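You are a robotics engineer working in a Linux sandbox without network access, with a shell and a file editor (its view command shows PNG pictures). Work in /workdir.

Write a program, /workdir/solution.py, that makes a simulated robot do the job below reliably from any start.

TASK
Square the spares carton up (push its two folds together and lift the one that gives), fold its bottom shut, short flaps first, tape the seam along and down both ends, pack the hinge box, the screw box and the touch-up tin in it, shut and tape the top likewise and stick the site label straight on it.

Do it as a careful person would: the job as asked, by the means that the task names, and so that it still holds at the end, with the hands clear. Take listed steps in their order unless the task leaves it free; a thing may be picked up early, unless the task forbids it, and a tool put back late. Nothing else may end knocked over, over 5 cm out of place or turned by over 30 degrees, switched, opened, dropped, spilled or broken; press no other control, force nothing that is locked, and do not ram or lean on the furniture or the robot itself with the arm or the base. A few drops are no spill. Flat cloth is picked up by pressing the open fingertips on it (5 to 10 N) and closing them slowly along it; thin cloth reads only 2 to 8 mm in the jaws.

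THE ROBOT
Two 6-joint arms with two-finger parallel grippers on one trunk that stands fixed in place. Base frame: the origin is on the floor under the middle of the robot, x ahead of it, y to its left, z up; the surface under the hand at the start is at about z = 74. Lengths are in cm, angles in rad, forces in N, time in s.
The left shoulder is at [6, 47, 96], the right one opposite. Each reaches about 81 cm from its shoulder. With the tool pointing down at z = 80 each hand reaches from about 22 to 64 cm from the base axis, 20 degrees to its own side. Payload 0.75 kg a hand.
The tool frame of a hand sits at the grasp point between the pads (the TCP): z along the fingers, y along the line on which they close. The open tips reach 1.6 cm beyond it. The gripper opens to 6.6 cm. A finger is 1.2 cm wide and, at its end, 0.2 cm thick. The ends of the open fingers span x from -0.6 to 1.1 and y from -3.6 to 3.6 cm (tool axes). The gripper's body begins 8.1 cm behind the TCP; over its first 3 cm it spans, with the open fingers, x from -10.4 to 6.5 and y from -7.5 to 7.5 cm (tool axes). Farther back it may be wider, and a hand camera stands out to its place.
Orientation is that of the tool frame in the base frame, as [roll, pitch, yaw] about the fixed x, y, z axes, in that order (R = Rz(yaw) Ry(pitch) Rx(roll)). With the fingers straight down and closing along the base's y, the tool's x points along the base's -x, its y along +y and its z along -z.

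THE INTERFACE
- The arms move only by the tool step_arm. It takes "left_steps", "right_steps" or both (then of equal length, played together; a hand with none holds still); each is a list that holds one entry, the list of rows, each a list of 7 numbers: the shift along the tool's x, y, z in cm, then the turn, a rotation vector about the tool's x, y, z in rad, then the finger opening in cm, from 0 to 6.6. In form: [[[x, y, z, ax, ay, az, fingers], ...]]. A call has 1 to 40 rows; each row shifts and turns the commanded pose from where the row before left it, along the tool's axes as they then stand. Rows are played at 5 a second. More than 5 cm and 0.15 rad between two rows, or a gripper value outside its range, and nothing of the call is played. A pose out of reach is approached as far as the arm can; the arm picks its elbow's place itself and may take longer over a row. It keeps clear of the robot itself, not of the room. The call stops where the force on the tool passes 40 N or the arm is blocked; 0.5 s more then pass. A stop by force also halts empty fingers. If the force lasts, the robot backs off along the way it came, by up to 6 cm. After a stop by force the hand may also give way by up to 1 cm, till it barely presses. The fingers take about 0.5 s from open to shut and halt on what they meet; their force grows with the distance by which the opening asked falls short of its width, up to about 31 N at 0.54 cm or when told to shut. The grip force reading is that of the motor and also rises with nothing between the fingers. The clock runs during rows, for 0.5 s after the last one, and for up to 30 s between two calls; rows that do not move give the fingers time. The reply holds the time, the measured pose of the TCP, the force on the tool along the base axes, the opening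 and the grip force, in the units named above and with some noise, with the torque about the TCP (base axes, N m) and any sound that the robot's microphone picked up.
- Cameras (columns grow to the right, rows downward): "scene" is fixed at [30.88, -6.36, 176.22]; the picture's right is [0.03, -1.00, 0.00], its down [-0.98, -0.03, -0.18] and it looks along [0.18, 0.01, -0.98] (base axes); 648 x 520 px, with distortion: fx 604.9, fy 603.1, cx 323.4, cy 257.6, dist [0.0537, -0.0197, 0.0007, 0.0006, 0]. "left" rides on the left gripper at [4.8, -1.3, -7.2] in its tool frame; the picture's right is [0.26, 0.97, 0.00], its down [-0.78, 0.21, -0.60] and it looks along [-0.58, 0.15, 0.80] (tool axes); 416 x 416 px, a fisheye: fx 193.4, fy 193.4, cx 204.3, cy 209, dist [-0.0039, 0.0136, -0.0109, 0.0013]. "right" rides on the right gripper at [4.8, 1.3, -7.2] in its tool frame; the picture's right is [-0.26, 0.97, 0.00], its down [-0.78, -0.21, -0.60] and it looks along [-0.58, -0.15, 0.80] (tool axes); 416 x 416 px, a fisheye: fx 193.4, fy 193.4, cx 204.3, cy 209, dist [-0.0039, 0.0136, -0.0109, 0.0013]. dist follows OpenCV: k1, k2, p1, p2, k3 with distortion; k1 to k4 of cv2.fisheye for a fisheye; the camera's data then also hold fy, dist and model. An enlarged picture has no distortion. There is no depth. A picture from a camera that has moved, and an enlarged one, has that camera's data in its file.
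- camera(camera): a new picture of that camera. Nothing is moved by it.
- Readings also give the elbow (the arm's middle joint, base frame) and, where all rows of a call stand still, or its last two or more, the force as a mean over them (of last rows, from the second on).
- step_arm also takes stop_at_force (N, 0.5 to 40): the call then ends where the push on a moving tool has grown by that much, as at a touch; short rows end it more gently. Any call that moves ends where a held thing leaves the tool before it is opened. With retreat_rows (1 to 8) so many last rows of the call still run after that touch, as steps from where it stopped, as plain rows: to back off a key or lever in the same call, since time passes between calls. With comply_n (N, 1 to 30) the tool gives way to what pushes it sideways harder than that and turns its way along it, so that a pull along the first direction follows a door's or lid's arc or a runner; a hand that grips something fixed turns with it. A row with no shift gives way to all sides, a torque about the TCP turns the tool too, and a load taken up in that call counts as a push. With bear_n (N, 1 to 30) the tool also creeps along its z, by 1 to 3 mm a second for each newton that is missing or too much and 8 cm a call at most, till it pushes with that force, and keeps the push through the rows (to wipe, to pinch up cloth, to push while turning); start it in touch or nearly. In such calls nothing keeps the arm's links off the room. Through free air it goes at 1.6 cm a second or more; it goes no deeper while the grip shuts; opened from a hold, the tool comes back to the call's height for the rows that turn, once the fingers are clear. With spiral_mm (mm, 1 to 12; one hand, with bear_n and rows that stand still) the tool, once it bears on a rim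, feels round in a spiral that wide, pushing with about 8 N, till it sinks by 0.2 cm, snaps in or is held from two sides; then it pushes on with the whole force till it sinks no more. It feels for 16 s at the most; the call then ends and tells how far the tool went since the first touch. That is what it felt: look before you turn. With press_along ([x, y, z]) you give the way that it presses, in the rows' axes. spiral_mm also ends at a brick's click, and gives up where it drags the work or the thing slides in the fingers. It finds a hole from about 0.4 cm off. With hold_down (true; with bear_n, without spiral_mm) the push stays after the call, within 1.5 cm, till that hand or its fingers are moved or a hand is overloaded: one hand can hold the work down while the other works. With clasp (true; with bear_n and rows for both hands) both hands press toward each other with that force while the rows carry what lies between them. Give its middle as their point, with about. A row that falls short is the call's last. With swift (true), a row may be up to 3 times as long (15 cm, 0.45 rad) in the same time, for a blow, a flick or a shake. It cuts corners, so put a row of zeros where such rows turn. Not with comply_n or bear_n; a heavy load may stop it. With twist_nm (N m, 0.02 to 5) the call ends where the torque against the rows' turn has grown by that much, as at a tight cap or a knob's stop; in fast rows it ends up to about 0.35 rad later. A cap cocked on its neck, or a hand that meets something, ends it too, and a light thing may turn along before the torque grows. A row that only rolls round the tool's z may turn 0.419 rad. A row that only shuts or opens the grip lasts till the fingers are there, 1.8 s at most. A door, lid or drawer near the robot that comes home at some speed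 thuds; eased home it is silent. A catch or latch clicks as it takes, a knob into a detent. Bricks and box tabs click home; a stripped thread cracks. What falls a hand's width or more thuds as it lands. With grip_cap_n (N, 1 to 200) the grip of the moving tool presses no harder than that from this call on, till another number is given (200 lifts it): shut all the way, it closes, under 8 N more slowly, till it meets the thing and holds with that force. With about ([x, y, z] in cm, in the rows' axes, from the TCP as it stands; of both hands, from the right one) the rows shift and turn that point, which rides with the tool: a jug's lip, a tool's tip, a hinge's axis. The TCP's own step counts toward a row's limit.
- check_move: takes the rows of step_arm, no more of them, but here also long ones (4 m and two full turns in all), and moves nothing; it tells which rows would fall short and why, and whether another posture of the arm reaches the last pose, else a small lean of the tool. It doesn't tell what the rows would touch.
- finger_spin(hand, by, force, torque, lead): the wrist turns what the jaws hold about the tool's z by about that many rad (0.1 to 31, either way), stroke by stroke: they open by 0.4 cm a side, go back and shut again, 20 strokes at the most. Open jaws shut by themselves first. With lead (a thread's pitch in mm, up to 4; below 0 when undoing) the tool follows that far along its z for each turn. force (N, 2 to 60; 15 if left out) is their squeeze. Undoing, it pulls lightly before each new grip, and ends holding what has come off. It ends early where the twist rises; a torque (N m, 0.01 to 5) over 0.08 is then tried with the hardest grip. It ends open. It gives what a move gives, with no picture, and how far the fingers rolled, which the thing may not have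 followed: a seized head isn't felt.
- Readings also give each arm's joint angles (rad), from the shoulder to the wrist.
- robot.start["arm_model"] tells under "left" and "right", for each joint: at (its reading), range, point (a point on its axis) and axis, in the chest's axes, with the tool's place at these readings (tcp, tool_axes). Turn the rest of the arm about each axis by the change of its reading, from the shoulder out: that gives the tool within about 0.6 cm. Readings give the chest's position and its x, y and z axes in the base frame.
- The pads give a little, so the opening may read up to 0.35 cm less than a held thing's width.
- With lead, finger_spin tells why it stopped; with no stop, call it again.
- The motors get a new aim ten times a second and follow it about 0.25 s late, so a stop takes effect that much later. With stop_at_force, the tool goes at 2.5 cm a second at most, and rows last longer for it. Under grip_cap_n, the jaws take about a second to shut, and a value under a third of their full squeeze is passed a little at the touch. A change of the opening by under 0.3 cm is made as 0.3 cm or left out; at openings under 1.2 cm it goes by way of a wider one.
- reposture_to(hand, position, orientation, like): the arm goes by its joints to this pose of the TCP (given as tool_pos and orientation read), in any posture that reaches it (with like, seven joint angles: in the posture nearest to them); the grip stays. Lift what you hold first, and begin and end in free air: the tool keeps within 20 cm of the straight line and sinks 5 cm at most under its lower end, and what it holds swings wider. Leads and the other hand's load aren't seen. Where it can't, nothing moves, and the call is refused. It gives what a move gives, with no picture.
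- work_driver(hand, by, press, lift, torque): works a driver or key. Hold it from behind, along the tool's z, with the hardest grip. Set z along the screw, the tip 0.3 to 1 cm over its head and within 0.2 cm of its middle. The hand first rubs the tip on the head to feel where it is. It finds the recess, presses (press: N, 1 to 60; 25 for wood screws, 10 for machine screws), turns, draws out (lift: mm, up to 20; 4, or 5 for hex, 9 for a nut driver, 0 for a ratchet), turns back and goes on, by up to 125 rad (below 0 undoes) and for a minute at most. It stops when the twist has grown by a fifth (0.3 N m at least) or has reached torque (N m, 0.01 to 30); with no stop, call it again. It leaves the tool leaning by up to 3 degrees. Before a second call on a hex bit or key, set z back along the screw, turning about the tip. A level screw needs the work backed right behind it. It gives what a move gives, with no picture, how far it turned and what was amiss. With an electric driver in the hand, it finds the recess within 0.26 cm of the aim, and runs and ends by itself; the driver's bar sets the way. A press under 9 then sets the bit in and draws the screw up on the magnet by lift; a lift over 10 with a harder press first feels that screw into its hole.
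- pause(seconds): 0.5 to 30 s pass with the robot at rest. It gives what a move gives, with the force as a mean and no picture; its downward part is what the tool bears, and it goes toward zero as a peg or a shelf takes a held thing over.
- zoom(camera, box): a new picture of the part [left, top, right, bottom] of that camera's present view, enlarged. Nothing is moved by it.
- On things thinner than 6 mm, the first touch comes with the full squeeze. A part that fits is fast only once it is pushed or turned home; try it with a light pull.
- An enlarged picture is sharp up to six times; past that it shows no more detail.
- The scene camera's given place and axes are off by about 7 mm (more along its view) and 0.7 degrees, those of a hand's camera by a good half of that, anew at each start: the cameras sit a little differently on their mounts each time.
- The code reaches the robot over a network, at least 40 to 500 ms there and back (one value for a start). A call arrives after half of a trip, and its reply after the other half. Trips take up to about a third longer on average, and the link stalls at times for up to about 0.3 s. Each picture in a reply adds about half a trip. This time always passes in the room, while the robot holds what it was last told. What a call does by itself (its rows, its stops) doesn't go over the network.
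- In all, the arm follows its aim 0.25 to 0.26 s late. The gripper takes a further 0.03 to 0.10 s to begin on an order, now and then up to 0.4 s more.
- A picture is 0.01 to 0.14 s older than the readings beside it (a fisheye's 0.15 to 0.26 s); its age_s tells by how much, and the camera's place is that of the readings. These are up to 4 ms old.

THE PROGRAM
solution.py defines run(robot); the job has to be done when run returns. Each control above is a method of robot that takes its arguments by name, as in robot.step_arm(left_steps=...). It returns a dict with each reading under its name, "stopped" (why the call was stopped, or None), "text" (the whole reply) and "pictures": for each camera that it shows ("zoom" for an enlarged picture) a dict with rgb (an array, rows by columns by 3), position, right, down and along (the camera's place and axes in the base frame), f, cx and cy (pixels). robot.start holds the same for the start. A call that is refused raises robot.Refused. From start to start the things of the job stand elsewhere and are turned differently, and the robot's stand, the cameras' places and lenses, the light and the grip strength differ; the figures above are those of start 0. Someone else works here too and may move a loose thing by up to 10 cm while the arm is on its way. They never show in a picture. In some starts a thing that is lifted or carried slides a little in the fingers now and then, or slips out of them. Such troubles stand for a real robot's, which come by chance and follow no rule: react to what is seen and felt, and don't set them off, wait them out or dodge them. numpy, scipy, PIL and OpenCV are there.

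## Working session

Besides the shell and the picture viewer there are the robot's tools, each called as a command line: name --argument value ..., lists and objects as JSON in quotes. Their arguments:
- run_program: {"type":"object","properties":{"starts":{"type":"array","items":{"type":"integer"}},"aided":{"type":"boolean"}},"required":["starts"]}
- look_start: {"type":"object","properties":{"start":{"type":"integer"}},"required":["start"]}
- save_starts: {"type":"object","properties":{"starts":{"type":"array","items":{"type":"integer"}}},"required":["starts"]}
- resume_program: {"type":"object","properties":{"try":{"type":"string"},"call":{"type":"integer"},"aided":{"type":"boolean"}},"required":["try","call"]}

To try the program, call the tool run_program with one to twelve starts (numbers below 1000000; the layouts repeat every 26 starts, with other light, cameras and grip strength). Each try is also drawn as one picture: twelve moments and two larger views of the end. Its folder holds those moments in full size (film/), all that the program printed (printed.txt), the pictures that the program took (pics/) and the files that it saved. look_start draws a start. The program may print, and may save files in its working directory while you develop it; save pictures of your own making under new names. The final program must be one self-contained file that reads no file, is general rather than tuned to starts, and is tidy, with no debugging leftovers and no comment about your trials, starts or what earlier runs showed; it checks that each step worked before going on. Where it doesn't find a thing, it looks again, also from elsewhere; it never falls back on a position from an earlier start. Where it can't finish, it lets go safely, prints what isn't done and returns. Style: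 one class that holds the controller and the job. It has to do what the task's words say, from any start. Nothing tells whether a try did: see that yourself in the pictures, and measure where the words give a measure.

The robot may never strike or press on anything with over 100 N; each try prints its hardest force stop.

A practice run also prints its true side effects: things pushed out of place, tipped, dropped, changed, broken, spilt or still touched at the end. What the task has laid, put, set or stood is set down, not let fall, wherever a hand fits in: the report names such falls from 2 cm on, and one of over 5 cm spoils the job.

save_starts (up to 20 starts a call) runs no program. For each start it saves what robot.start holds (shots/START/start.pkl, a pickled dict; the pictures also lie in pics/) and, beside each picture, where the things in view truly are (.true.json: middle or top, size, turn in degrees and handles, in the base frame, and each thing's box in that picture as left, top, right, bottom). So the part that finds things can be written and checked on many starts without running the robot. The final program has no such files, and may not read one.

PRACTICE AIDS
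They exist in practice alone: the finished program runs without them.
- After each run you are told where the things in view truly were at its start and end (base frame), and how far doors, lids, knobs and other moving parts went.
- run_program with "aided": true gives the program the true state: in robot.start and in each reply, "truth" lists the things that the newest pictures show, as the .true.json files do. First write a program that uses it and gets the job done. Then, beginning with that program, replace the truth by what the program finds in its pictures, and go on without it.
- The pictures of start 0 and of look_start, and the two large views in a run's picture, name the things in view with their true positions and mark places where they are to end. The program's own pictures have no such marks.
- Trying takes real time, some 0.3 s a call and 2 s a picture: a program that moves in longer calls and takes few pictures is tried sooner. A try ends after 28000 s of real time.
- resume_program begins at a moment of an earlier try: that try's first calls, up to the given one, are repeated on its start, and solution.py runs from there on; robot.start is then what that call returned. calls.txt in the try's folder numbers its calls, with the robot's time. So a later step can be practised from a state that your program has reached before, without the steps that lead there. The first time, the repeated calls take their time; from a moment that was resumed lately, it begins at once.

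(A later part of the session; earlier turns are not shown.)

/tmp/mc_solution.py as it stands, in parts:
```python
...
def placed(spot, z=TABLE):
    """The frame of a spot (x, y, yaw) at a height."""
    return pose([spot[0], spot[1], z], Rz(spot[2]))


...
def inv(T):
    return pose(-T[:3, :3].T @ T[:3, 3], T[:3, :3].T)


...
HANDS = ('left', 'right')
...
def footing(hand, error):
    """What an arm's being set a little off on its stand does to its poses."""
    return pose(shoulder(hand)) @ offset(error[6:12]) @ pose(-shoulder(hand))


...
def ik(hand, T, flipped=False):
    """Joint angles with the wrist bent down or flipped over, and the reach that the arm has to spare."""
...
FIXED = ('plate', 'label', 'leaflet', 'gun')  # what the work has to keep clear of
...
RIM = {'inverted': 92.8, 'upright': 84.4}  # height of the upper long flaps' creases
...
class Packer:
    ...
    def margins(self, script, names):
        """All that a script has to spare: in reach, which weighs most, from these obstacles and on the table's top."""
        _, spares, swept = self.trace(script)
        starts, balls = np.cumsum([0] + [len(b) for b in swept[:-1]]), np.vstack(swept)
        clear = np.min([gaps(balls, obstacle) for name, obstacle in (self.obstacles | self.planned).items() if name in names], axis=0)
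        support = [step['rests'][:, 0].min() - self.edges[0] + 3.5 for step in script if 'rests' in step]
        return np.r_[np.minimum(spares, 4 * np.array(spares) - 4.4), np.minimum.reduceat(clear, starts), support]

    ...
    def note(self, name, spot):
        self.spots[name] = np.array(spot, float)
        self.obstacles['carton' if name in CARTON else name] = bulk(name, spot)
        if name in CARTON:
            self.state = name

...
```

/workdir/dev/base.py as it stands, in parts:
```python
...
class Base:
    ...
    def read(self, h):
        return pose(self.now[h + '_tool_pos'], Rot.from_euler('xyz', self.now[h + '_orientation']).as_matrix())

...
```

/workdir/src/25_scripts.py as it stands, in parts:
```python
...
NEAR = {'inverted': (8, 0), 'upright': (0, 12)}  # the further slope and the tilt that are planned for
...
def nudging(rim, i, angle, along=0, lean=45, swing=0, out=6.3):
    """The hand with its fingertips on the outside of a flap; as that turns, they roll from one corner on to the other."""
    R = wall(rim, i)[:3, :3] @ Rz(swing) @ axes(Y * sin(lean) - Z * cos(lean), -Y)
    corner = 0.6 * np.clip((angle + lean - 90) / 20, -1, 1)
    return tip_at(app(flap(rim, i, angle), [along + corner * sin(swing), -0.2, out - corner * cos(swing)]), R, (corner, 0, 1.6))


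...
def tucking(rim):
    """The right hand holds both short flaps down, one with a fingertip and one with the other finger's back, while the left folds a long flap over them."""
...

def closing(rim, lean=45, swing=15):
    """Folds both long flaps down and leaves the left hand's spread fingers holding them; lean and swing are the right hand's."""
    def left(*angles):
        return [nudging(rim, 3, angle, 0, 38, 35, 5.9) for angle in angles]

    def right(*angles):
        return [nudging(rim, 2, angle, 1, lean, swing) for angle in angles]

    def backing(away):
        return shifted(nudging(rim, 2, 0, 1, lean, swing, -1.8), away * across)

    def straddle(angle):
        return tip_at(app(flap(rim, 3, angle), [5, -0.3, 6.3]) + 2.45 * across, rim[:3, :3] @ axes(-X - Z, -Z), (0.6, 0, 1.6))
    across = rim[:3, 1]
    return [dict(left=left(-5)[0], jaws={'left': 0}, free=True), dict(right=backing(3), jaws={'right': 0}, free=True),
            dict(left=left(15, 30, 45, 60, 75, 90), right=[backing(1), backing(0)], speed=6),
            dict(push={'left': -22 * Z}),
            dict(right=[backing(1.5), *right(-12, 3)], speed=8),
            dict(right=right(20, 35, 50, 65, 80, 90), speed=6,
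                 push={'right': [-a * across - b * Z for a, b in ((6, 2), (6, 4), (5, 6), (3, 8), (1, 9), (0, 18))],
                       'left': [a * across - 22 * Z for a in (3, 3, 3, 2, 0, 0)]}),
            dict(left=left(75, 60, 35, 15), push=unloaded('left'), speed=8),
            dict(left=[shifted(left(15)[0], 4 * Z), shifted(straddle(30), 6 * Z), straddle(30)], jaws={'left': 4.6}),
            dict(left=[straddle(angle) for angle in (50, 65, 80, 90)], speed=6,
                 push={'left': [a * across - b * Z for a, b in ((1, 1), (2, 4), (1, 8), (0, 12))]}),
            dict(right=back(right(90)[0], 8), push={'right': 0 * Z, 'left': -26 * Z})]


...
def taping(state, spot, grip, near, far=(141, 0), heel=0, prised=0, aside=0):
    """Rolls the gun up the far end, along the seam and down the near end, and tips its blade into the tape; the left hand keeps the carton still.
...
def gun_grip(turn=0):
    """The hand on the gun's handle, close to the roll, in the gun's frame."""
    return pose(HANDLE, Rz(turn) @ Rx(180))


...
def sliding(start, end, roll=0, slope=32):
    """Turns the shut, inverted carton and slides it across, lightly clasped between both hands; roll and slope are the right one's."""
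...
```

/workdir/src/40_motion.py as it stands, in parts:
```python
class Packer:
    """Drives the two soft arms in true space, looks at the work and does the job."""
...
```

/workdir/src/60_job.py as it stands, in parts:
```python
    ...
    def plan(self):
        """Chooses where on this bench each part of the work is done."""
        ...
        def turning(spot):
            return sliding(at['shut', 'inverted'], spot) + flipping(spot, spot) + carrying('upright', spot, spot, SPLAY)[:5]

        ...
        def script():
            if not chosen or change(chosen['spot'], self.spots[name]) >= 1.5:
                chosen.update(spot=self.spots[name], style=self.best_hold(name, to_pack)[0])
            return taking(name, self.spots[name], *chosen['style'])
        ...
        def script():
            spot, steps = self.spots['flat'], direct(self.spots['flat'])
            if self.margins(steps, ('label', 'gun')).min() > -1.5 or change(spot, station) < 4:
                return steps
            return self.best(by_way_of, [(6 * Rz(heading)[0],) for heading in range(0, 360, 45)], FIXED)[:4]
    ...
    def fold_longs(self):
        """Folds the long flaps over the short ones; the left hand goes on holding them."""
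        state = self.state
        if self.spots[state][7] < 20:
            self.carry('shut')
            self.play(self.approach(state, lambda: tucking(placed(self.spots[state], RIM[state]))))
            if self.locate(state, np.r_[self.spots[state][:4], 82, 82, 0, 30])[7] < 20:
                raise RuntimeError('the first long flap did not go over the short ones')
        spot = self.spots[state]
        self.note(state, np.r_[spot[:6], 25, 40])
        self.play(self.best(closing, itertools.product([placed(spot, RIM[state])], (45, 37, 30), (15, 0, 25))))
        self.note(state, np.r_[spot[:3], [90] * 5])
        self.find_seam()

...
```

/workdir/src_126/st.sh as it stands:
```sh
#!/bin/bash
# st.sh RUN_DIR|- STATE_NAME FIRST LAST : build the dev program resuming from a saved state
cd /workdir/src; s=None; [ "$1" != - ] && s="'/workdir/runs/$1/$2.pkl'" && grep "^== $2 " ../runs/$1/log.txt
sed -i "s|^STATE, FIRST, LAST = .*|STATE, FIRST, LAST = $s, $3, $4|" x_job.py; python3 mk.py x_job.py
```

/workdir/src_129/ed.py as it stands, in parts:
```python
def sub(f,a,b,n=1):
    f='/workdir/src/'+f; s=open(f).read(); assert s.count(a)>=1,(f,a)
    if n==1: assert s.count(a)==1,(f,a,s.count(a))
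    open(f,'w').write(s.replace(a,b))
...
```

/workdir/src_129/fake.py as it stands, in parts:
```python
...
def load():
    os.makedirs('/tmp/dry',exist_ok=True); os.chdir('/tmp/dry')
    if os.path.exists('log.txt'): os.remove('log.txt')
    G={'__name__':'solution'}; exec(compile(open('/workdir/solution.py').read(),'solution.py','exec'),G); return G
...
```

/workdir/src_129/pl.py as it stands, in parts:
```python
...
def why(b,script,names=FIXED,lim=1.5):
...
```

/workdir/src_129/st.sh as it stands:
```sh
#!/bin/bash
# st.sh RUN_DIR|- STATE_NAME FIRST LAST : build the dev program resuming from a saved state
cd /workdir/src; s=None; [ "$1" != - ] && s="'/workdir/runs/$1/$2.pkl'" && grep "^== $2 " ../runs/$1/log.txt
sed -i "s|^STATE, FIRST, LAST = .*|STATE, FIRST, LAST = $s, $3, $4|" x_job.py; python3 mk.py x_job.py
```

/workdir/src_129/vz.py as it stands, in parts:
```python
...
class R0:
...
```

```bash
cd /workdir/src; cat > mcs.sh <<'EOF'
#!/bin/bash
# mcs.sh SEEDS... : rerun these seeds
cd /workdir/src; export OMP_NUM_THREADS=1; cp ../solution.py /tmp/mc_solution2.py; export SRC=/tmp/mc_solution2.py
a=(); b=(); i=0; for s in "$@"; do if ((i++%2)); then a+=($s); else b+=($s); fi; done
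python3 mc.py ${a[@]} >/tmp/mc3 2>&1 & python3 mc.py ${b[@]} >/tmp/mc4 2>&1; wait
sort -n /tmp/mc3 /tmp/mc4 | sed -e 's/  */ /g' -e 's/tight //g' -e 's/:[0-9][0-9]* / /g' -e "s/[()']//g" -e 's/TROUBLE //g' | cut -c1-300
EOF
chmod +x mcs.sh; ./st.sh - - 0 99; K=1.3 ./mcs.sh 57 75 86 90 97 111 112 127 153 175 194 201 205 227 246 250; cat 40_motion.py
```

```text
57 L5 fold_longs l7reach=0.2 | the work is out of reach [shut, 2114, fold_longs, 1975] | fold_longs l7reach=0.4 | FAILED repeatedly
90 L12 bring_flat l3sing=0.6 l4sing=0.6 | turn_over rest4=-1.7 | turn_over r6plate#21=-0.8 r8plate#21=-2.4 rest6=-1.7 | the work is out of reach [turn_over, 2005, approach, 1657] | FAILED repeatedly
127 L23 the left hand cannot reach [42. -6. 75.] [square_up, 1908, transform, 1914, rows, 1171, posture, 1157] | FAILED repeatedly
194 L12 stand_up r4j6=0.5 r5sing=0.4 | the work is out of reach [stand_up, 1943, approach, 1657] | FAILED repeatedly
201 L19 stand_up l6j5=-0.1 r4sing=0.3 | the work is out of reach [stand_up, 1943, approach, 1657] | FAILED repeatedly
227 L19 the gun has swung too far in the jaws [tape, 2102, tape_script, 2503, tape_script, 2072]
246 L12 fold_longs l7reach=0.6 | the work is out of reach [shut, 2114, fold_longs, 1975] | fold_longs l7reach=0.3 | FAILED repeatedly

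class Packer:
    """Drives the two soft arms in true space, looks at the work and does the job."""

    def __init__(self, robot):
        self.robot, self.now = robot, robot.start
        self.errors = {'left': np.zeros(18), 'right': np.zeros(18), 'scene': np.zeros(6), 'known': np.zeros(6)}
        self.q = {h: self.joints(h) for h in HANDS}
        self.sent = {h: pose(self.reading(h)[:3, 3], DOWN) for h in HANDS}
        self.jaw = {h: 6.6 for h in HANDS}
        self.trail = {h: np.zeros(6) for h in HANDS}
        self.push = {h: np.zeros(3) for h in HANDS}
        self.load = {h: NO_LOAD for h in HANDS}
        self.obstacles, self.planned = dict(STAND), {}
        self.grey, self.spots, self.stations = {}, {}, {}
        self.edges, self.zone, self.grip_on_gun, self.grip_on_label = None, np.zeros((0, 4)), None, None
        self.state, self.possible, self.in_hand = 'flat', (), None
        self.latest, self.heard, self.parked = [], [], []
        self.rest, self.random = dict.fromkeys(HANDS, REST), np.random.default_rng(0)

    # ------------------------------------------------------------ readings

    def call(self, name, **arguments):
        try:
            reply = getattr(self.robot, name)(**arguments)
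        except self.robot.Refused as refusal:
            raise RuntimeError(f'{name} was refused: {refusal}')
        if 'left_tool_pos' in reply:
            self.now = reply
        self.heard += re.findall(r'\w+', ' '.join(re.findall('heard: (.*)', reply['text'])))
        return reply

    def reading(self, hand):
        return pose(self.now[hand + '_tool_pos'], Rotation.from_euler('xyz', self.now[hand + '_orientation']).as_matrix())

    def motors(self, hand):
        rough = np.delete(self.now[hand + '_joint angles'], 2)
        return ik_near(hand, self.reading(hand), rough)[0] if abs(rough[4]) > 0.1 and rough[2] > 0.3 else rough

    def joints(self, hand):
        return self.motors(hand) + self.errors[hand][:6]

    def place(self, hand, q):
        return footing(hand, self.errors[hand]) @ fk(hand, q)

    def tool(self, hand):
        return self.place(hand, self.joints(hand))

    def aim(self, hand):
        return self.place(hand, self.q[hand])

    def width(self, hand):
        return self.now[hand + '_gripper_width']

    # ------------------------------------------------------------ moving

    def room(self, hand, q):
        """How far the nearest joint is from its stop."""
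        motors = q - self.errors[hand][:6]
        return min((motors - LIMITS[:, 0]).min(), (LIMITS[:, 1] - motors).min())

    def posture(self, hand, T, flipped=False, near=None):
        T = inv(footing(hand, self.errors[hand])) @ T
        q, spare = ik(hand, T, flipped) if near is None else ik_near(hand, T, near)
        if spare < 0.3 or self.room(hand, q) < 0.03:
            raise RuntimeError(f'the {hand} hand cannot reach {T[:3, 3].round()}')
        return q

    def rows(self, keys, pushes, speed):
        """For each hand, rows of joint angles and push that run through its key poses (straight) or key postures."""
        paths = {h: [np.r_[self.q[h], self.push[h]]] for h in keys}
        for i in range(max(map(len, keys.values()))):
            count, excess = 1, 2
            while excess > 1.001:
                parts, excess = {}, 0
                for h in keys:
                    goal, q, push = keys[h][min(i, len(keys[h]) - 1)], paths[h][-1][:6], paths[h][-1][6:]
                    qs = [q]
                    for t in np.arange(1, count + 1) / count:
                        qs.append(q + (goal - q) * t if goal.ndim == 1 else self.posture(h, blend(self.place(h, q), goal, t), near=qs[-1]))
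                    final = fk(h, qs[-1])[:3, :3].T @ pushes[h][min(i, len(pushes[h]) - 1)] if h in pushes else push
                    parts[h] = np.hstack([qs, np.linspace(push, final, count + 1)])[1:]
                    excess = max(excess, norm(final - push) / count / 2.5)
                    for a, b in zip(qs, qs[1:]):
                        step, turn = apart(fk(h, a), fk(h, b))
                        excess = max(excess, step / min(speed / 5, 3.8), turn / min(speed / 60, 0.115), np.abs(b - a).max() / 0.2)
                if count > 300:
                    raise RuntimeError('a path runs through a singular posture')
                count = max(count + 1, math.ceil(count * excess))
            for h in keys:
                paths[h] += list(parts[h])
        return paths

    def order(self, hand, row, change):
        """The pose to ask for so that the soft arm comes to rest at the row's joint angles with the row's push."""
        q, load = row[:6], self.load[hand]
        self.trail[hand] = np.clip(self.trail[hand] + change[:6] / 0.003, -1, 1)
        down = TRAIL_DOWN + np.eye(6)[1] * 0.028 * max(0.0, math.sin(q[1] + CRANK + 0.1))
        friction = self.trail[hand] * np.where(self.trail[hand] > 0, TRAIL_UP, down)
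        bend = give(hand, q, row[6:], load['point']) + give(hand, q, load['weight'] * fk(hand, q)[2, :3], load['middle'])
        return fk(hand, q - self.errors[hand][:6] + bend + friction)

    def move(self, left=None, right=None, speed=18.0, jaws=None, push=None, wait=0, steady=False, **options):
        """Moves through poses or postures; push gives the force that each hand is to exert at each of them.

        A steady move does not help the joints over their friction where they turn back, as that makes the hand hop.
        """
        keys = {h: [k] if isinstance(k, np.ndarray) else list(k) for h, k in zip(HANDS, (left, right)) if k is not None}
        pushes = {h: np.atleast_2d(force) for h, force in (push or {}).items()}
        for h in [*(jaws or {}), *pushes]:
            keys.setdefault(h, [self.q[h]])
        paths = {h: path + path[-1:] * wait for h, path in self.rows(keys, pushes, speed).items()}
        self.jaw.update(jaws or {})
        total = min(map(len, paths.values())) - 1
        for first in range(0, total, 40):
            last = min(total, first + 40)
            orders, steps = {h: [self.sent[h]] for h in paths}, {h + '_steps': [[]] for h in paths}
            for (h, path), i in itertools.product(paths.items(), range(first, last)):
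                A, B = orders[h][-1], self.order(h, path[i + 1], (path[i + 1] - path[i]) * (not steady))
                step, turn = apart(A, B)
                orders[h].append(blend(A, B, 1 / max(1, step / 4.95, turn / 0.149)))
                D = inv(A) @ orders[h][-1]
                steps[h + '_steps'][0].append(np.r_[D[:3, 3], rotvec(D[:3, :3]), self.jaw[h]].tolist())
            reply = self.call('step_arm', **steps, **options)
            if reply['stopped'] or 'out of reach' in reply['text']:
                self.catch_up(reply, orders)
                raise RuntimeError('a move ended early: ' + (reply['stopped'] or 'out of reach'))
            for h, path in paths.items():
                self.sent[h], self.q[h], self.push[h] = orders[h][-1], path[last][:6], path[last][6:]

    def catch_up(self, reply, orders):
        """Finds out where the commands stand after a call that ended early. A stop also takes the push off an idle hand."""
        for h in HANDS:
            here = self.reading(h)
            if 'now the measured one' in reply['text'] or reply['stopped'] and h not in orders:
                self.sent[h] = here
            elif h in orders:
                way = [blend(A, B, t) for A, B in zip(orders[h], orders[h][1:]) for t in np.linspace(0, 1, 11)]
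                self.sent[h] = min(way, key=lambda T: np.dot(apart(T, here), (1, 3)))
            else:
                continue
            self.q[h], self.push[h] = self.joints(h), np.zeros(3)

    def relax(self, *hands):
        self.move(push={h: np.zeros(3) for h in hands})

    def settle(self, *hands):
        """In free air: takes what the hands are off their aim out of the moves that follow."""
        for h in hands:
            self.sent[h] = self.reading(h) @ inv(fk(h, self.q[h] - self.errors[h][:6])) @ self.sent[h]

    def reposture(self, hand, q):
        """Goes by the joints, as a wrist has to in order to flip over."""
        motors = q - self.errors[hand][:6]
        T = fk(hand, motors)
        reply = self.call('reposture_to', hand=hand, position=T[:3, 3].tolist(), like=np.insert(motors, 2, 0).tolist(),
                          orientation=Rotation.from_matrix(T[:3, :3]).as_euler('xyz').tolist())
        if reply['stopped']:
            self.catch_up(reply, {hand: [self.reading(hand)] * 2})
            raise RuntimeError('a move ended early: ' + reply['stopped'])
        self.sent[hand], self.q[hand] = T, q

    # ------------------------------------------------------------ finding a free way

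    def balls(self, hand, q, jaw=None, load=None):
        T, elbow, wrist = links(hand, q)
        own = np.vstack([hand_balls(hand, self.jaw[hand] if jaw is None else jaw), (load or self.load[hand])['balls']])
        forearm = np.column_stack([np.linspace(wrist, elbow, 8), np.full(8, 3.6)])
        return carried(footing(hand, self.errors[hand]), np.vstack([carried(T, own), forearm]))

    def route(self, hand, goal, jaw, margin=2.5):
        """Postures up to the goal that keep clear of everything known, less so only near a tight start or end."""
        start, other = self.q[hand], self.balls(OTHER[hand], self.q[OTHER[hand]])
        low, high = LIMITS.T + self.errors[hand][:6] + [[0.1], [-0.1]]
        (low if goal[4] > 0 else high)[4] = math.copysign(0.25, goal[4])
        low[2] = min(1, start[2], goal[2]) - 0.1  # with a straight elbow, friction reads as a great force

        def body(q):
            return self.balls(hand, q, jaw)

        def distances(balls):
            return np.array([gap_between(balls, other)] + [gap(balls, o) for o in self.obstacles.values()])

        def dip(q):
            return abs(fk(hand, q)[2, 2])

        load, ends = self.load[hand], [(body(q), distances(body(q)) - 0.25) for q in (start, goal)]
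        steepest, weakest = max(load['dip'], dip(start) + 0.04, dip(goal) + 0.04), min(0, strength(hand, start, load['weight']))

        def free(q):
            balls = body(q)
            need = np.min([slack + 0.2 * norm((balls - end)[:, :3]).max() for end, slack in ends], axis=0)
            return np.all(distances(balls) >= np.minimum(need, margin)) and strength(hand, q, load['weight']) > weakest and dip(q) <= steepest

        def clear(a, b):
            count = math.ceil((norm((body(a) - body(b))[:, :3]).max() + 5 * np.abs(a - b).max()) / 1.5) + 1
            return all(free(a + (b - a) * i / count) for i in sorted(range(1, count + 1), key=lambda i: i * 0.618 % 1))

        def tree(q):
            T = fk(hand, q)
            ways = [[q]]
            for step in (-4 * T[:3, 2], -8 * T[:3, 2], 6 * Z, 12 * Z, 22 * Z, 8 * Z - 5 * T[:3, 2],
                         8 * unit(shoulder(hand) - T[:3, 3]) - 8 * T[:3, 2]):
                out, spare = ik_near(hand, shifted(T, step), q)
                if spare > 1 and np.all(out > low) and np.all(out < high) and clear(q, out):
                    ways.append([q, out])
            return ways

        def shortcut(way):
            if len(way) == 1:
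                return []
            i = next(i for i in range(len(way) - 1, 0, -1) if i == 1 or clear(way[0], way[i]))
            return [way[i]] + shortcut(way[i:])

        if clear(start, goal):
            return [goal]
        trees, random = (tree(start), tree(goal)), self.random
        for a, b in sorted(itertools.product(*trees), key=lambda pair: np.abs(pair[0][-1] - pair[1][-1]) @ SWEEP):
            if clear(a[-1], b[-1]):
                return shortcut(a + b[::-1])
        for i in range(1500):
            aim = np.clip(start + random.random() * (goal - start) + random.normal(0, 0.25 + i / 1500, 6), low, high)
            way = min(trees[i % 2], key=lambda w: np.abs(w[-1] - aim) @ SWEEP)
            new = way[-1] + (aim - way[-1]) * min(1, 25 / (np.abs(way[-1] - aim) @ SWEEP))
            if clear(way[-1], new):
                trees[i % 2].append(way + [new])
                for rest in sorted(trees[1 - i % 2], key=lambda w: np.abs(w[-1] - new) @ SWEEP)[:2]:
                    if clear(new, rest[-1]):
                        return shortcut((way + [new] + rest[::-1])[::-1 if i % 2 else 1])
        raise RuntimeError(f'no free way for the {hand} hand')

    def travel(self, hand, goal, jaw=None, **options):
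        """Goes through free air to a pose or posture, round all that is known."""
        goal = goal if goal.ndim == 1 else self.posture(hand, goal)
        jaw = self.jaw[hand] if jaw is None else jaw
        if goal[4] * self.q[hand][4] < 0:
            roll, bend = (goal + self.q[hand])[[3, 5]] / 2, 0.3 * np.sign(goal[4])
            self.travel(hand, np.array([0.35, -0.6, 2.1, roll[0], -bend, roll[1]]), jaw)
            self.reposture(hand, np.array([0.35, -0.6, 2.1, roll[0], bend, roll[1]]))
        self.move(**{hand: self.route(hand, goal, max(jaw, self.jaw[hand]))}, jaws={hand: jaw}, wait=1, **options)
        self.settle(hand)
```

```bash
cd /workdir/src; cat > /tmp/q.py <<'EOF'
import pickle,sys,glob,numpy as np
np.set_printoptions(precision=1,suppress=True,linewidth=200)
for a in sys.argv[1:]:
    d=pickle.load(open(a,'rb')); st=d['state']
    print(a,st,d['spots'][st],{k:v for k,v in d['stations'].items() if k!='gun'}, d['edges'])
EOF
python3 /tmp/q.py /tmp/mc/194/4.pkl /tmp/mc/201/4.pkl /tmp/mc/57/6.pkl /tmp/mc/246/6.pkl /tmp/mc/90/8.pkl /tmp/mc/127/3.pkl; tail -12 /tmp/mc/57/log.txt | cut -c1-200; tail -12 /tmp/mc/127/log.txt | cut -c1-200; tail -22 /tmp/mc/90/log.txt | cut -c1-200
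cat > /tmp/q2.py <<'EOF'
import pickle,sys,glob,numpy as np
np.set_printoptions(precision=1,suppress=True,linewidth=200)
D=[]
for a in sorted(glob.glob('/workdir/runs/12[0-9]_start*/4.pkl')):
    d=pickle.load(open(a,'rb')); D.append(np.r_[d['spots']['lying'][:3]-d['stations']['square'][:3],d['spots']['lying'][3]])
D=np.array(D); print(len(D),D.mean(0),D.std(0),D.min(0),D.max(0))
D=[]
for a in sorted(glob.glob('/workdir/runs/12[0-9]_start*/6t.pkl')):
    d=pickle.load(open(a,'rb')); D.append(d['spots']['inverted'][:3]-d['stations']['shut','inverted'][:3])
D=np.array(D); print(len(D),D.mean(0),D.std(0),D.min(0),D.max(0))
EOF
python3 /tmp/q2.py
```

```text
/tmp/mc/194/4.pkl lying [ 43.9 -22.    0.   75. ] {('shut', 'inverted'): array([ 41.3, -10.1, 145.9]), ('shut', 'upright'): array([ 44.2,  -9.6, 143.4]), 'square': array([ 43.7, -17.8,   1.1,  -0.2]), ('crease', 'inverted'): array([ 38.6,  -3.2,  87.6,  37.2, -10.8,  -1.1]), 'flip': array([ 41.7, -10. , 175.6]), ('crease', 'upright'): array([39.8, -1.7, 89.8])} (35.456969656783585, np.float64(40.0))
/tmp/mc/201/4.pkl lying [ 44.6 -19.2   8.8  75. ] {('shut', 'inverted'): array([ 38., -11., 148.]), ('shut', 'upright'): array([ 40.3, -12.8, 142.4]), 'square': array([ 44. , -13.9,  10.7,   7.4]), ('crease', 'inverted'): array([ 33.5,  -5.4,  87.5,  31.2, -11.7,  -5.5]), 'flip': array([ 37.4, -14.7, 182.8]), ('crease', 'upright'): array([35.1, -3.4, 94. ])} (21.278687156799606, np.float64(40.0))
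/tmp/mc/57/6.pkl inverted [35.8 -5.4 87.8 90.  70.3 70.3  0.   0. ] {('shut', 'inverted'): array([ 38., -11., 148.]), ('shut', 'upright'): array([ 38.7, -14. , 138.7]), 'square': array([ 44.8, -12.6,   4.3,   3.6]), ('crease', 'inverted'): array([35.5, -5.5, 89.6, 32.9, -8.3,  0.9]), 'flip': array([ 40.6, -11.6, 186.9]), ('crease', 'upright'): array([37.8, -3.7, 84.6])} (25.799494042796436, np.float64(41.0))
/tmp/mc/246/6.pkl inverted [37.7 -4.5 91.  90.  70.3 70.3  0.   0. ] {('shut', 'inverted'): array([ 42.5,  -7.4, 142.2]), ('shut', 'upright'): array([ 43.9, -10.6, 144.4]), 'square': array([ 45.6, -15.5,  -1.4,   5.7]), ('crease', 'inverted'): array([ 38.7,  -4.4,  90.3,  37.2, -11.4,   0.5]), 'flip': array([ 42. , -10. , 175.8]), ('crease', 'upright'): array([39.9, -1.8, 89.9])} (35.70510607709603, np.float64(40.0))
/tmp/mc/90/8.pkl inverted [ 42.9  -4.9 140.   90.   90.   90.   90.   90. ] {('shut', 'inverted'): array([ 43. ,  -4.6, 139.3]), ('shut', 'upright'): array([ 44.1,  -8.4, 142.3]), 'square': array([ 45.5, -13.6,  -7.3,   6.5]), ('crease', 'inverted'): array([ 39.5,  -3.9,  91.9,  37.4, -11.5,   0.7]), 'flip': array([ 39.8,   8.7, 147.8]), ('crease', 'upright'): array([38.9, -2. , 90.6])} (36.24433577151876, np.float64(40.0))
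/tmp/mc/127/3.pkl flat [ 52.4 -27.6 -36.9] {('shut', 'inverted'): array([ 38., -11., 148.]), ('shut', 'upright'): array([ 41.6, -11.6, 148.3]), 'square': array([ 43.5, -19.4,   1.5,   5.8]), ('crease', 'inverted'): array([ 37.6,  -5.1,  88.7,  32.6, -15.5,   0.5]), 'flip': array([ 37.6, -11.4, 174.9]), ('crease', 'upright'): array([39. , -2.4, 89.7])} (25.216572473839783, np.float64(29.25))
TROUBLE the work is out of reach [('shut', 2114), ('fold_longs', 1975)]
       T 
[294] let_go:2230 L p[ 31.4  41.9 111.2] e[ 0.  0. -0.] F[ 0. -0. -0.] w4.0 R p[ 31.3 -42.1 111.4] e[0. 0. 0.] F[ 0. -1. -0.] w3.0
[295] let_go:2237 L p[ 31.4  41.9 111.2] e[ 0.  0. -0.] F[ 0. -0. -0.] w5.0 R p[ 31.3 -42.1 111.4] e[0. 0. 0.] F[ 0. -1. -0.] w4.0
[296] let_go:2240 L p[ 30.8  42.  117.2] e[-0. -0.  0.] F[ 0. -0. -0.] w5.0
[297] let_go:2247 L p[ 31.4  41.9 111.2] e[-0.  0.  0.] F[ 0. -0. -0.] w5.0
[298] let_go:2240 R p[ 30.8 -42.2 117.3] e[0. 0. 0.] F[ 0. -1. -0.] w4.0
[299] let_go:2247 R p[ 31.3 -42.1 111.4] e[ 0. -0.  0.] F[ 0. -1. -0.] w4.0
  identify upright [] [ 38.7 -15.3 138.3  90.   82.   82.   25.   40. ] true None
TROUBLE the work is out of reach [('shut', 2114), ('fold_longs', 1975)]
       T 
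FAILED repeatedly
[75] lever:1880 R p[ 41.4 -47.9  82.5] e[-0. -0.  0.] F[-0.  1.  0.] w6.6
[76] lever:1880 L p[42.7 -6.3 76.7] e[0. 0. 0.] F[ 2. -2.  1.] w4 R p[ 41.4 -47.9  77.5] e[-0.  0. -0.] F[-0.  1.  0.] w6.6
[77] lever:1880 L p[42.7 -6.3 75.7] e[-0.  0. -0.] F[ 2. -2.  1.] w4 R p[ 41.4 -47.9  76.5] e[-0.  0. -0.] F[-0.  1.  0.] w6.6
[78] lever:1880 R p[ 41.7 -47.   79.1] e[ 0.3 -0.1  0.6] F[-0.  1.  0.] w6.6
[79] lever:1880 R p[ 41.4 -46.8  77.7] e[-0.  0.  0.] F[-0.  1.  0.] w6.6
[80] lever:1880 R p[ 41.4 -45.7  77.5] e[-0.  0.  0.] F[-0.  1.  0.] w6.6
[81] lever:1880 L p[42.7 -6.3 75.7] e[-0. -0. -0.] F[ 2. -2.  1.] w4 R p[ 41.4 -45.7  77.5] e[-0.  0.  0.] F[-0.  1.  0.] w6.6
[82] lever:1883 L p[42.7 -6.3 75.7] e[-0. -0. -0.] F[ 2. -2.  1.] w4 R p[ 41.7 -43.   87.1] e[ 0.1 -0.   0.5] F[-0.  1.  0.] w6.6
[82] transform:1914 L p[42.7 -6.3 75.7] e[-0. -0. -0.] F[ 2. -2.  1.] w4 R p[ 41.7 -43.   87.1] e[ 0.1 -0.   0.5] F[-0.  1.  0.] w6.6
TROUBLE the left hand cannot reach [42. -6. 75.] [('square_up', 1908), ('transform', 1914), ('rows', 1171), ('posture', 1157)]
       T 
FAILED repeatedly
  tight turn_over:2005 r6plate#21=-0.8 r8plate#21=-2.4 rest6=-1.7
TROUBLE the work is out of reach [('turn_over', 2005), ('approach', 1657)]
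       T 
[192] let_go:2230 L p[ 31.1  42.2 110.9] e[ 0. -0.  0.] F[0. 0. 1.] w5.5 R p[ 30.9 -41.9 111.4] e[ 0. -0.  0.] F[ 0.  1. -0.] w5.5
[193] let_go:2237 L p[ 31.1  42.2 110.9] e[ 0. -0.  0.] F[0. 0. 1.] w6.5 R p[ 30.9 -41.9 111.4] e[ 0. -0.  0.] F[ 0.  1. -0.] w6.5
[194] let_go:2240 L p[ 30.6  42.4 116.8] e[ 0. -0. -0.] F[0. 0. 1.] w6.5
[195] let_go:2247 L p[ 31.1  42.2 110.9] e[0. 0. 0.] F[0. 0. 1.] w6.5
[196] let_go:2240 R p[ 30.3 -42.  117.4] e[-0.  0.  0.] F[ 0.  1. -0.] w6.5
[197] let_go:2247 R p[ 30.9 -41.9 111.4] e[-0.  0.  0.] F[ 0.  1. -0.] w6.5
  identify inverted [] [ 39.5   8.5 146.   90.   90.   90.   90.   90. ] true None
TROUBLE the work is out of reach [('turn_over', 2005), ('approach', 1657)]
       T 
[199] let_go:2230 L p[ 31.1  42.2 110.9] e[-0.  0.  0.] F[0. 0. 1.] w6.5 R p[ 30.9 -41.9 111.4] e[ 0. -0.  0.] F[ 0.  1. -0.] w6.5
[200] let_go:2237 L p[ 31.1  42.2 110.9] e[-0.  0.  0.] F[0. 0. 1.] w6.6 R p[ 30.9 -41.9 111.4] e[ 0. -0.  0.] F[ 0.  1. -0.] w6.6
[201] let_go:2240 L p[ 30.6  42.4 116.8] e[0. 0. 0.] F[0. 0. 1.] w6.6
[202] let_go:2247 L p[ 31.1  42.2 110.9] e[-0.  0.  0.] F[0. 0. 1.] w6.6
[203] let_go:2240 R p[ 30.3 -42.  117.4] e[ 0. -0.  0.] F[ 0.  1. -0.] w6.6
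[204] let_go:2247 R p[ 30.9 -41.9 111.4] e[ 0. -0.  0.] F[ 0.  1. -0.] w6.6
  identify inverted [] [ 39.5   8.5 146.   90.   90.   90.   90.   90. ] true None
TROUBLE the work is out of reach [('turn_over', 2005), ('approach', 1657)]
       T 
FAILED repeatedly
36 [-0.  -5.9  0.1 74.9] [0.7 3.3 0.8 1.8] [ -2.1 -14.4  -1.9  68.6] [ 2.  -1.3  1.9 78.2]
36 [-0.2 -0.1 -0.2] [0.3 0.3 0.8] [-1.2 -0.8 -2.3] [0.3 0.5 1.1]
```

```bash
cd /workdir/src; cat pl.py; grep -n "def sliding" -A75 25_scripts.py
```

```text
exec(open('/workdir/src/vz.py').read())
LAY=pickle.load(open('/workdir/layouts.pkl','rb'))
def bench(i):
    b=Packer(R0(pickle.load(open(f'/workdir/shots/{i}/start.pkl','rb')))); sp,(f,l)=LAY[i]
    f=20.7 if i in (16,19) else 35.7 if i in (12,13,24) else 30.7 if i in (0,20,25) else 25.7
    if i==1: l=48
    b.edges=(f,l); b.spots=dict(sp)
    for n,s in sp.items(): b.obstacles[n]=bulk(n,s)
    return b
def why(b,script,names=FIXED,lim=1.5):
    out={}
    def put(k,v):
        if v<lim: out[k]=min(out.get(k,9),round(float(v),1))
    post,_,_=b.trace(script)
    for h in HANDS:
        q=None; jaw=b.jaw[h]; load=b.load[h]
        for n,st in enumerate(script):
            jaw=st.get('jaws',{}).get(h,jaw); ps=st.get(h,[])
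            for T in [ps] if isinstance(ps,np.ndarray) else ps:
                load=st.get('load',load); T=inv(footing(h,b.errors[h]))@T
                if st.get('free') or q is None:
                    q=post[n] if norm(b.place(h,post[n])[:3,3]-(footing(h,b.errors[h])@T)[:3,3])<2 else ik(h,T)[0]
                    sg=np.sign(q[4])
                q,r=ik_near(h,T,q); put(f'{h[0]}{n}reach',r+.3); put(f'{h[0]}{n}strength',strength(h,q,load['weight'])); m=q-b.errors[h][:6]; d=np.minimum(m-LIMITS[:,0],LIMITS[:,1]-m)
                put(f'{h[0]}{n}j{d.argmin()+1}',25*d.min()); put(f'{h[0]}{n}sing',np.interp(sg*q[4],(-2, 0.07, 0.14, 0.27, 2), (-40, 0.6, 0.8, 2, 40)))
                B=b.balls(h,q,jaw,load)
                for o in names:
                    if o in b.obstacles: g=gaps(B,b.obstacles[o]); put(f'{h[0]}{n}{o}#{g.argmin()}',g.min())
    for n,st in enumerate(script):
        if 'passes' in st:
            for o in names:
                if o in b.obstacles: put(f'c{n}{o}',gap(np.column_stack([st['passes'],0*st['passes'][:,0]]),b.obstacles[o]))
        if 'rests' in st: put(f'rest{n}',st['rests'][:,0].min()-b.edges[0]+3.5)
    return ' '.join(f'{k}={v}' for k,v in out.items())
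491:def sliding(start, end, roll=0, slope=32):
492-    """Turns the shut, inverted carton and slides it across, lightly clasped between both hands; roll and slope are the right one's."""
493-    def hands(hand, spot, away=0, up=0):
494-        pivot = placed(spot, RIM['inverted'] - 6 + up) @ pose(X)
495-        return clasping(hand, pivot, *((np.clip(180 - spot[2], 0, 25), 42) if hand == 'left' else (roll, slope)), away)
496-    way = np.linspace(start[:3], end[:3], 3)
497-    return [dict(left=hands('left', start, 3), jaws={'left': 5.5}, free=True), dict(right=hands('right', start, 3), jaws={'right': 5.5}, free=True),
498-            dict(both(hands, start), speed=5),
499-            dict(push={hand: 6 * SIDE[hand] * Rz(start[2])[:, 1] for hand in HANDS}),
500-            dict(both(lambda hand, spot: hands(hand, spot, up=0.6), *way), speed=5, passes=hull(placed(end), 18.8, 0), rests=footprint(end)),
501-            dict(both(hands, end), push=unloaded(*HANDS)),
502-            dict(both(lambda hand, away: hands(hand, end, away), 3))]
503-
504-
505-def flipping(start, end):
506-    """Clasps the inverted carton by its long walls, at its centre of mass, and turns it over in the air.
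507-
508-    The hands are crossed, so that all four fingertips bear and the carton cannot swing between two of them.
509-    """
510-    def hands(hand, frame, roll=0, away=0):
511-        twist = -45 * SIDE[hand]
512-        return clasping(hand, frame, roll, 8 * cos(roll + twist), away, twist)
513-    pivot, high, rolls = placed(start, RIM['inverted'] - 6.5), placed(end, 94), range(0, 181, 15)
514-    swept = [hull(high @ pose(R=Ry(roll)) @ pose(6.5 * Z), 0, -18.8) for roll in rolls[::2]]
515-    return [dict(left=hands('left', pivot, 0, 2.5), jaws={'left': 5.5}, free=True), dict(right=hands('right', pivot, 0, 2.5), jaws={'right': 5.5}, free=True),
516-            dict(both(hands, pivot), speed=5),
517-            dict(push={hand: 11 * SIDE[hand] * pivot[:3, 1] for hand in HANDS}),
518-            dict(both(hands, shifted(pivot, 3.3 * Z)), speed=8),
519-            dict(both(lambda hand, roll: hands(hand, high, roll), *rolls), speed=10, passes=np.vstack(swept)),
520-            dict(both(lambda hand, height: hands(hand, placed(end, height), 180), 84, 80.7), speed=6,
521-                 rests=footprint(end), passes=hull(placed(end), 19, 0)),
522-            dict(push=unloaded(*HANDS)),
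523-            dict(both(lambda hand, away: hands(hand, placed(end, 82), 180, away), 3), speed=6)]
524-
525-
526-def on_label(rim, along, across, up=0.0):
527-    """The right hand with its fingertips on the label."""
528-    return rim @ tip_at([along, LABEL_START[1] + across, up], axes(-Z * cos(33) - Y * sin(33), Y), (0.6, 0, 1.6))
529-
530-
531-def dabbing(rim, places):
532-    """Presses on the label at each of these places and stays on the last; rubbing would drag the carton along."""
533-    marks = [(*place, *mark) for place in places for mark in ((1.2, 0), (0, 0), (0, 12), (0, 12), (0, 0), (1.2, 0))][:-2]
534-    return dict(right=[on_label(rim, *mark[:3]) for mark in marks], push={'right': [-mark[3] * Z for mark in marks]}, speed=7)
535-
536-
537-def labelling(rim, grip):
538-    """Lays the label on the lid, far end first, and lets go while the right hand holds it down."""
539-    def lay(along, up):
540-        return rim @ pose(LABEL_START + [along, 0, up]) @ grip
541-    return [dict(left=lay(0, 11), free=True), dict(left=lay(0, 7.8), speed=6),
542-            dict(left=[lay(0, 5.5), lay(1, 3.5), lay(1.6, 1.2)], speed=4),
543-            dict(right=on_label(rim, -3.8, 0, 5), jaws={'right': 1.7}, free=True), dabbing(rim, [(-3.8, 0), (0, 0)]),
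544-            dict(left=lay(1.6, 1.8), jaws={'left': 1.4}, wait=2, load=NO_LOAD),
545-            dict(left=lay(5, 1.8), speed=2), dict(left=[lay(7, 3), lay(9, 8)], speed=6),
546-            dict(right=[on_label(rim, 0, 0, up) for up in (0, 3)], push=unloaded('right'), speed=7)]
547-
548-
549-def smoothing(rim):
550-    """Presses the rest of the label down."""
551-    places = [(3.8, 0), (3.8, 2.5), (0, 2.5), (-3.8, 2.5), (-3.8, -2.5), (0, -2.5), (3.8, -2.5)]
552-    return [dict(right=on_label(rim, 0, 0, 3), jaws={'right': 1.7}, free=True), dabbing(rim, places),
553-            dict(right=[on_label(rim, *places[-1], up) for up in (0, 8)], push=unloaded('right'), speed=8)]
```

```bash
cd /workdir/src; cat vz.py | head -20; cat > /tmp/pm.py <<'EOF'
import sys,time
exec(open('/workdir/src/pl.py').read())
np.set_printoptions(precision=1,suppress=True,linewidth=200)
LAY2=pickle.load(open('/workdir/layouts2.pkl','rb')); E=pickle.load(open('/workdir/errors.pkl','rb'))
def mk(seed):
    i=seed%26; rng=np.random.default_rng(seed)
    s=Packer(R0(pickle.load(open(f'/workdir/shots/{i}/start.pkl','rb')))); sp,(f,l)=LAY2[i]
    f=20.7 if i in (16,19) else 35.7 if i in (12,13,24) else 30.7 if i in (0,20,25) else 25.7
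    if i==1: l=48
    s.edges=(f+rng.normal()*.3,l)
    for h in HANDS: s.errors[h]=E[rng.integers(len(E))][h].copy()
    d=rng.normal(size=3)*[.4,.3,.5]
    for n,v in sp.items(): s.note(n,np.array(v)+d)
    return s
if __name__=='__main__':
  for seed in map(int,sys.argv[1:]):
    s=mk(seed); out=[]; A=s.arrange
    def arr(script,usual):
        v=A(script,usual); m=s.margins(script(v),FIXED); out.append((m.min(),v,why(s,script(v),lim=0.8))); return v
    s.arrange=arr; t=time.time(); s.plan()
    print(seed,seed%26,f'{time.time()-t:.0f}s',np.array([o[0] for o in out]),*[f'#{k} {o[1]} {o[2]}' for k,o in enumerate(out) if o[0]<-0.5],flush=True)
EOF
export OMP_NUM_THREADS=1; (python3 /tmp/pm.py $(seq 12 26 400) >/tmp/p1 & python3 /tmp/pm.py $(seq 24 26 200) $(seq 13 26 200) >/tmp/p2; wait); cat /tmp/p1 /tmp/p2 | cut -c1-250
```

```text
import sys,glob,pickle,os,time
os.chdir('/workdir/src')
sys.path.insert(0,'/workdir/src')
exec(''.join(open(f).read() for f in sorted(glob.glob('[1-8]*.py'))))
np.set_printoptions(precision=2, suppress=True, linewidth=220)
STARTS=[31,45,47,49,37,38,42,32,35,28,46,41]
def dumps(s,run='059'): return [pickle.load(open(f,'rb')) for f in sorted(glob.glob(f'/workdir/runs/{run}_start{s}/dump/*.pkl'))]
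def show(ims,cols,name='/tmp/a.png'):
    H=max(i.shape[0] for i in ims); W=max(i.shape[1] for i in ims)
    ims=[i if i.ndim==3 else np.dstack([i]*3) for i in ims]
    ims=[np.pad(np.clip(i,0,255).astype(np.uint8),((0,H-i.shape[0]+2),(0,W-i.shape[1]+2),(0,0))) for i in ims]
    while len(ims)%cols: ims.append(ims[0]*0)
    cv2.imwrite(name,np.vstack([np.hstack(ims[i:i+cols]) for i in range(0,len(ims),cols)])[...,::-1])
class R0:
    def __init__(s,now): s.start=now
def setup(ds):
    b=Packer(R0(ds[0]['now'])); vs=[]
    for d in ds:
        b.now=d['now']; vs.append(b.view(d['src'],d['pic']))
    return b,vs
12 12 6s [1.8 1.4 0.4 1.4 2.  2. ]
38 12 8s [ 1.7  1.4  1.8  1.7 -6.   2. ] #4 [ 42.  -10.  175.5] r1j4=-0.4 r2j4=-0.4 r4j4=-0.4
64 12 7s [1.5 1.4 1.7 1.5 2.  2. ]
90 12 16s [ 1.6  1.4  1.5  1.6 -9.9 -3. ] #4 [ 39.8   8.7 147.8] l13j2=0.8 r1j4=-1.4 r2j4=-1.4 r4j4=-1.3 r8plate#21=0.5 r13plate#21=-0.8 r15plate#21=-2.4 r17reach=0.4 rest4=-1.7 rest13=-1.7 #5 [38.9 -2.  90.6] r1reach=0.4
116 12 7s [1.5 1.4 0.9 1.6 2.  2. ]
142 12 7s [1.5 1.4 0.8 1.5 2.  2. ]
168 12 7s [1.5 1.2 1.8 1.6 2.  2. ]
194 12 6s [0.6 1.4 0.9 0.6 2.  2. ]
220 12 8s [1.8 1.4 0.9 1.7 0.1 2. ]
246 12 7s [1.5 1.4 2.  1.6 2.  2. ]
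272 12 7s [1.8 1.4 1.7 1.8 1.9 2. ]
298 12 7s [ 1.8  1.4  0.8  1.8 -2.4  2. ] #4 [ 41.9 -10.  175.5] r1j4=0.6 r2j4=0.5 r4j4=0.6
324 12 5s [1.7 1.1 0.8 1.7 2.  1.9]
350 12 7s [1.3 1.3 1.8 1.6 2.  2. ]
376 12 7s [ 1.6  1.3  0.2  1.6 -7.1  2. ] #4 [ 41.8 -10.  175.5] r1j4=-0.6 r2j4=-0.7 r4j4=-0.6
24 24 5s [ 1.7  1.4  1.9  1.7 -6.8  2. ] #4 [ 41.9 -10.  175.5] r1j4=-0.6 r2j4=-0.6 r4j4=-0.5
50 24 4s [1.3 1.4 1.9 1.3 1.1 2. ]
76 24 5s [1.5 1.3 1.9 1.6 2.  2. ]
102 24 4s [1.8 1.4 1.9 1.8 0.2 2. ]
128 24 5s [ 1.8  1.4  1.9  1.8 -4.6  2. ] #4 [ 41.9 -10.  175.5] r1j4=-0.0 r2j4=-0.1 r4j4=0.0
154 24 5s [ 1.8  1.3  1.9  1.8 -3.6  2. ] #4 [ 42.1 -10.  175.6] r1j4=0.3 r2j4=0.2 r4j4=0.3
180 24 6s [1.8 1.3 1.9 1.8 0.  2. ]
13 13 7s [ 1.7  1.4  1.7  1.7 -3.4  2. ] #4 [ 42.3 -10.  175.7] r1j4=0.3 r2j4=0.3 r4j4=0.3
39 13 7s [ 1.8  1.4  1.5  1.8 -2.2  2. ] #4 [ 41.9 -10.  175.5] r1j4=0.6 r2j4=0.6 r4j4=0.7
65 13 5s [0.6 1.1 1.7 0.6 2.  1.9]
91 13 8s [ 1.8  1.3  1.2  1.8 -5.   2. ] #4 [ 41.6 -10.  175.4] r1j6=-0.1 r2j6=-0.1 r4j6=0.0
117 13 7s [ 1.8  1.4  0.4  1.7 -1.3  2. ] #4 [ 41.9 -10.  175.5] r2j4=0.8
143 13 6s [ 1.8  1.1  1.5  1.8 -2.2  1.9] #4 [ 41.6 -10.  175.4] r1j4=0.7 r2j4=0.5 r4j4=0.7
169 13 8s [  1.7   1.4   1.7   1.7 -13.5   2. ] #4 [ 41.6 -10.  175.4] r1j6=-2.3 r2j6=-2.2 r4j6=-2.2
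195 13 8s [ 1.8  1.4  1.   1.8 -1.4  2. ] #4 [ 42.  -10.  175.6] r2j4=0.7
```

```bash
cd /workdir/src; cat > /tmp/t.py <<'EOF'
exec(open('/workdir/src/pl.py').read())
def load(f):
    s=Packer(R0(pickle.load(open('/workdir/shots/0/start.pkl','rb')))); s.__dict__.update(pickle.load(open(f,'rb'))); return s
if __name__=='__main__':
  for f,st,spot in (('/tmp/mc/57/13.pkl','upright',[38.7,-15.3,138.3]),):
    s=load(f); sc=closing(placed(spot,RIM[st]))
    for n,step in enumerate(sc):
        if 'left' in step: print(n,[round(ik('left',inv(footing('left',s.errors['left']))@T)[1],1) for T in np.reshape(step['left'],(-1,4,4))])
    print(why(s,tucking(placed(spot,RIM[st])),lim=2.5)); print(why(s,taping(st,np.array(spot),gun_grip(),NEAR[st]),lim=2.5))
EOF
python3 /tmp/t.py; grep -n "identify\|find\|locate" /tmp/mc/246/log.txt | tail -3; sed -n 301,345p 25_scripts.py
```

```text
0 [1.2]
2 [1.1, 1.0, 1.0, 1.1, 1.2, 1.3]
6 [1.2, 1.1, 1.0, 1.1]
7 [0.2, 7.6, 9.1]
8 [8.5, 8.3, 8.2, 8.2]
l9plate#10=2.0 l9plate#19=0.9 l10plate#10=2.3 r8sing=1.3
r0leaflet#21=1.7 r1leaflet#21=1.6 r2leaflet#21=1.9 r3leaflet#21=1.8 r23plate#14=1.5 r24plate#14=1.5 r25plate#14=1.5 r26plate#14=1.4 r27plate#14=1.4
237:  identify upright [] [ 42.2 -10.8 178.1  90.    0.    0.    0.    0. ] true None
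337:  identify upright [] [ 43.8 -10.8 139.7  90.   82.   82.   25.   40. ] true None
347:  identify upright [] [ 43.8 -10.8 139.7  90.   82.   82.   25.   40. ] true None
def taping(state, spot, grip, near, far=(141, 0), heel=0, prised=0, aside=0):
    """Rolls the gun up the far end, along the seam and down the near end, and tips its blade into the tape; the left hand keeps the carton still.

    Far (with a swing that brings the wrist nearer) and near (with a tilt) set the gun's slopes at the ends, heel is its tilt on the lid.
    Unless it lies well back at the ends, the push prises the jaws open; prised is how far that has turned it in them.
    """
    def roller(along, up, slope, tilt=0):
        R = Rz(np.interp(along, (-11, -5), (-far[1], 0))) @ Rx(tilt) @ axes(Y, -X * cos(slope) - Z * sin(slope))
        return rim @ tip_at([along, aside, up], R, ROLLER) @ grip

    def far_end(along, depth, less=0):
        roll_on_table = 118 + 5 * (RIM[state] - TABLE - depth)
        return roller(along, 0.29 * prised - depth, min(far[0], roll_on_table) - less)

    def lid(along, up, slope):
        return roller(along, up, slope, heel * ramp(along, -11, -3)) @ pose(R=Rz(prised))

    def near_end(along, depth):
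        slope = max(-10, FLATTEST[state] + near[0] + prised / 4 - 3.2 * (tail - depth))
        return roller(along, -depth, slope, near[1]) @ pose(R=Rz(-prised))

    def cutting(along, up, slope):
        return roller(along, up, slope) @ pose(R=Rz(-prised))

    def lifted(*poses):
        return dict(right=poses, push=unloaded('right'), speed=6)

    def pressed(force, way, poses):
        return [dict(right=T, push={'right': rim[:3, :3] @ force}, speed=5, rolls=rim[:3, :3] @ way) for T in poses]

    def seam(first, last):
        return pressed(-8 * Z, X, [lid(min(along + 0.8, 1.15 * along + 1.8, 11.6), 1.3, 79 - along) for along in range(first, last + 1, 2)])
    rim, tail = placed(spot, RIM[state]), TAILS[state]
    return [dict(right=far_end(-16, 5, 12), free=True, load=gun_load(grip)),
            dict(lifted(far_end(-14.4, 4.7, 3)), settle=['right']),
            *pressed(7 * X, Z, [far_end(-13.6, 4.5)]),
            *[lifted(far_end(-13.7, 4.5), far_end(-13.8, 2.6))] * (state == 'upright'),
            *pressed(7 * X, Z, [far_end(-13.6, depth) for depth in (2.3, 0.4)]),
            lifted(far_end(-13.9, 0.4, 2), far_end(-14, -2.2, 14), lid(-12.4, 2.5, 105), lid(-11.2, 2.4, 90)),
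            *seam(-11, -3),
            dict(push=unloaded('left')), *steadying(rim),
            *seam(-1, 11),
            dict(lifted(lid(11.8, 1.9, 67), roller(14.4, 2, 35), near_end(14.6, 1.1)), push={'right': 0 * Z, 'left': -24 * Z}),
            *pressed((0.07 * (FLATTEST[state] + near[0]) - 7.4) * X, -Z, [near_end(13.6, depth) for depth in np.linspace(1.3, tail, 3)]),
            dict(right=[near_end(13.6, tail), cutting(13.6, -tail, 62)], push={'right': -2 * rim[:3, 0]}, speed=8),
```

```bash
cd /workdir/src; cat > /tmp/e.py <<'EOF'
from ed import *
sub('25_scripts.py','''def closing(rim, lean=45, swing=15):
    """Folds both long flaps down and leaves the left hand's spread fingers holding them; lean and swing are the right hand's."""
    def left(*angles):
        return [nudging(rim, 3, angle, 0, 38, 35, 5.9) for angle in angles]
''','''def closing(rim, left_lean=38, lean=45, swing=15):
    """Folds both long flaps down and leaves the left hand's spread fingers holding them; lean and swing are the right hand's."""
    def left(*angles):
        return [nudging(rim, 3, angle, 0, left_lean, 35, 5.9) for angle in angles]
''')
sub('60_job.py',"itertools.product([placed(spot, RIM[state])], (45, 37, 30), (15, 0, 25))","itertools.product([placed(spot, RIM[state])], (38, 42, 46), (45, 37, 30), (15, 0, 25))")
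sub('60_job.py',"return sliding(at['shut', 'inverted'], spot) +","return sliding((at['shut', 'inverted'] + spot) / 2, spot) +")
sub('40_motion.py',"if spare < 0.3 or self.room","if spare < 0.15 or self.room")
EOF
PYTHONPATH=. python3 /tmp/e.py; ./st.sh - - 0 99; K=1.3 ./mcs.sh 57 90 127 246 38 376 24 128 169 91 13 154
```

```text
90 L12 bring_flat l3sing=0.6 l4sing=0.6 | the gun has swung too far in the jaws [tape, 2103, tape_script, 2503, tape_script, 2072]
127 L23 the left hand cannot reach [42. -6. 75.] [square_up, 1908, transform, 1914, rows, 1171, posture, 1157] | FAILED repeatedly
```

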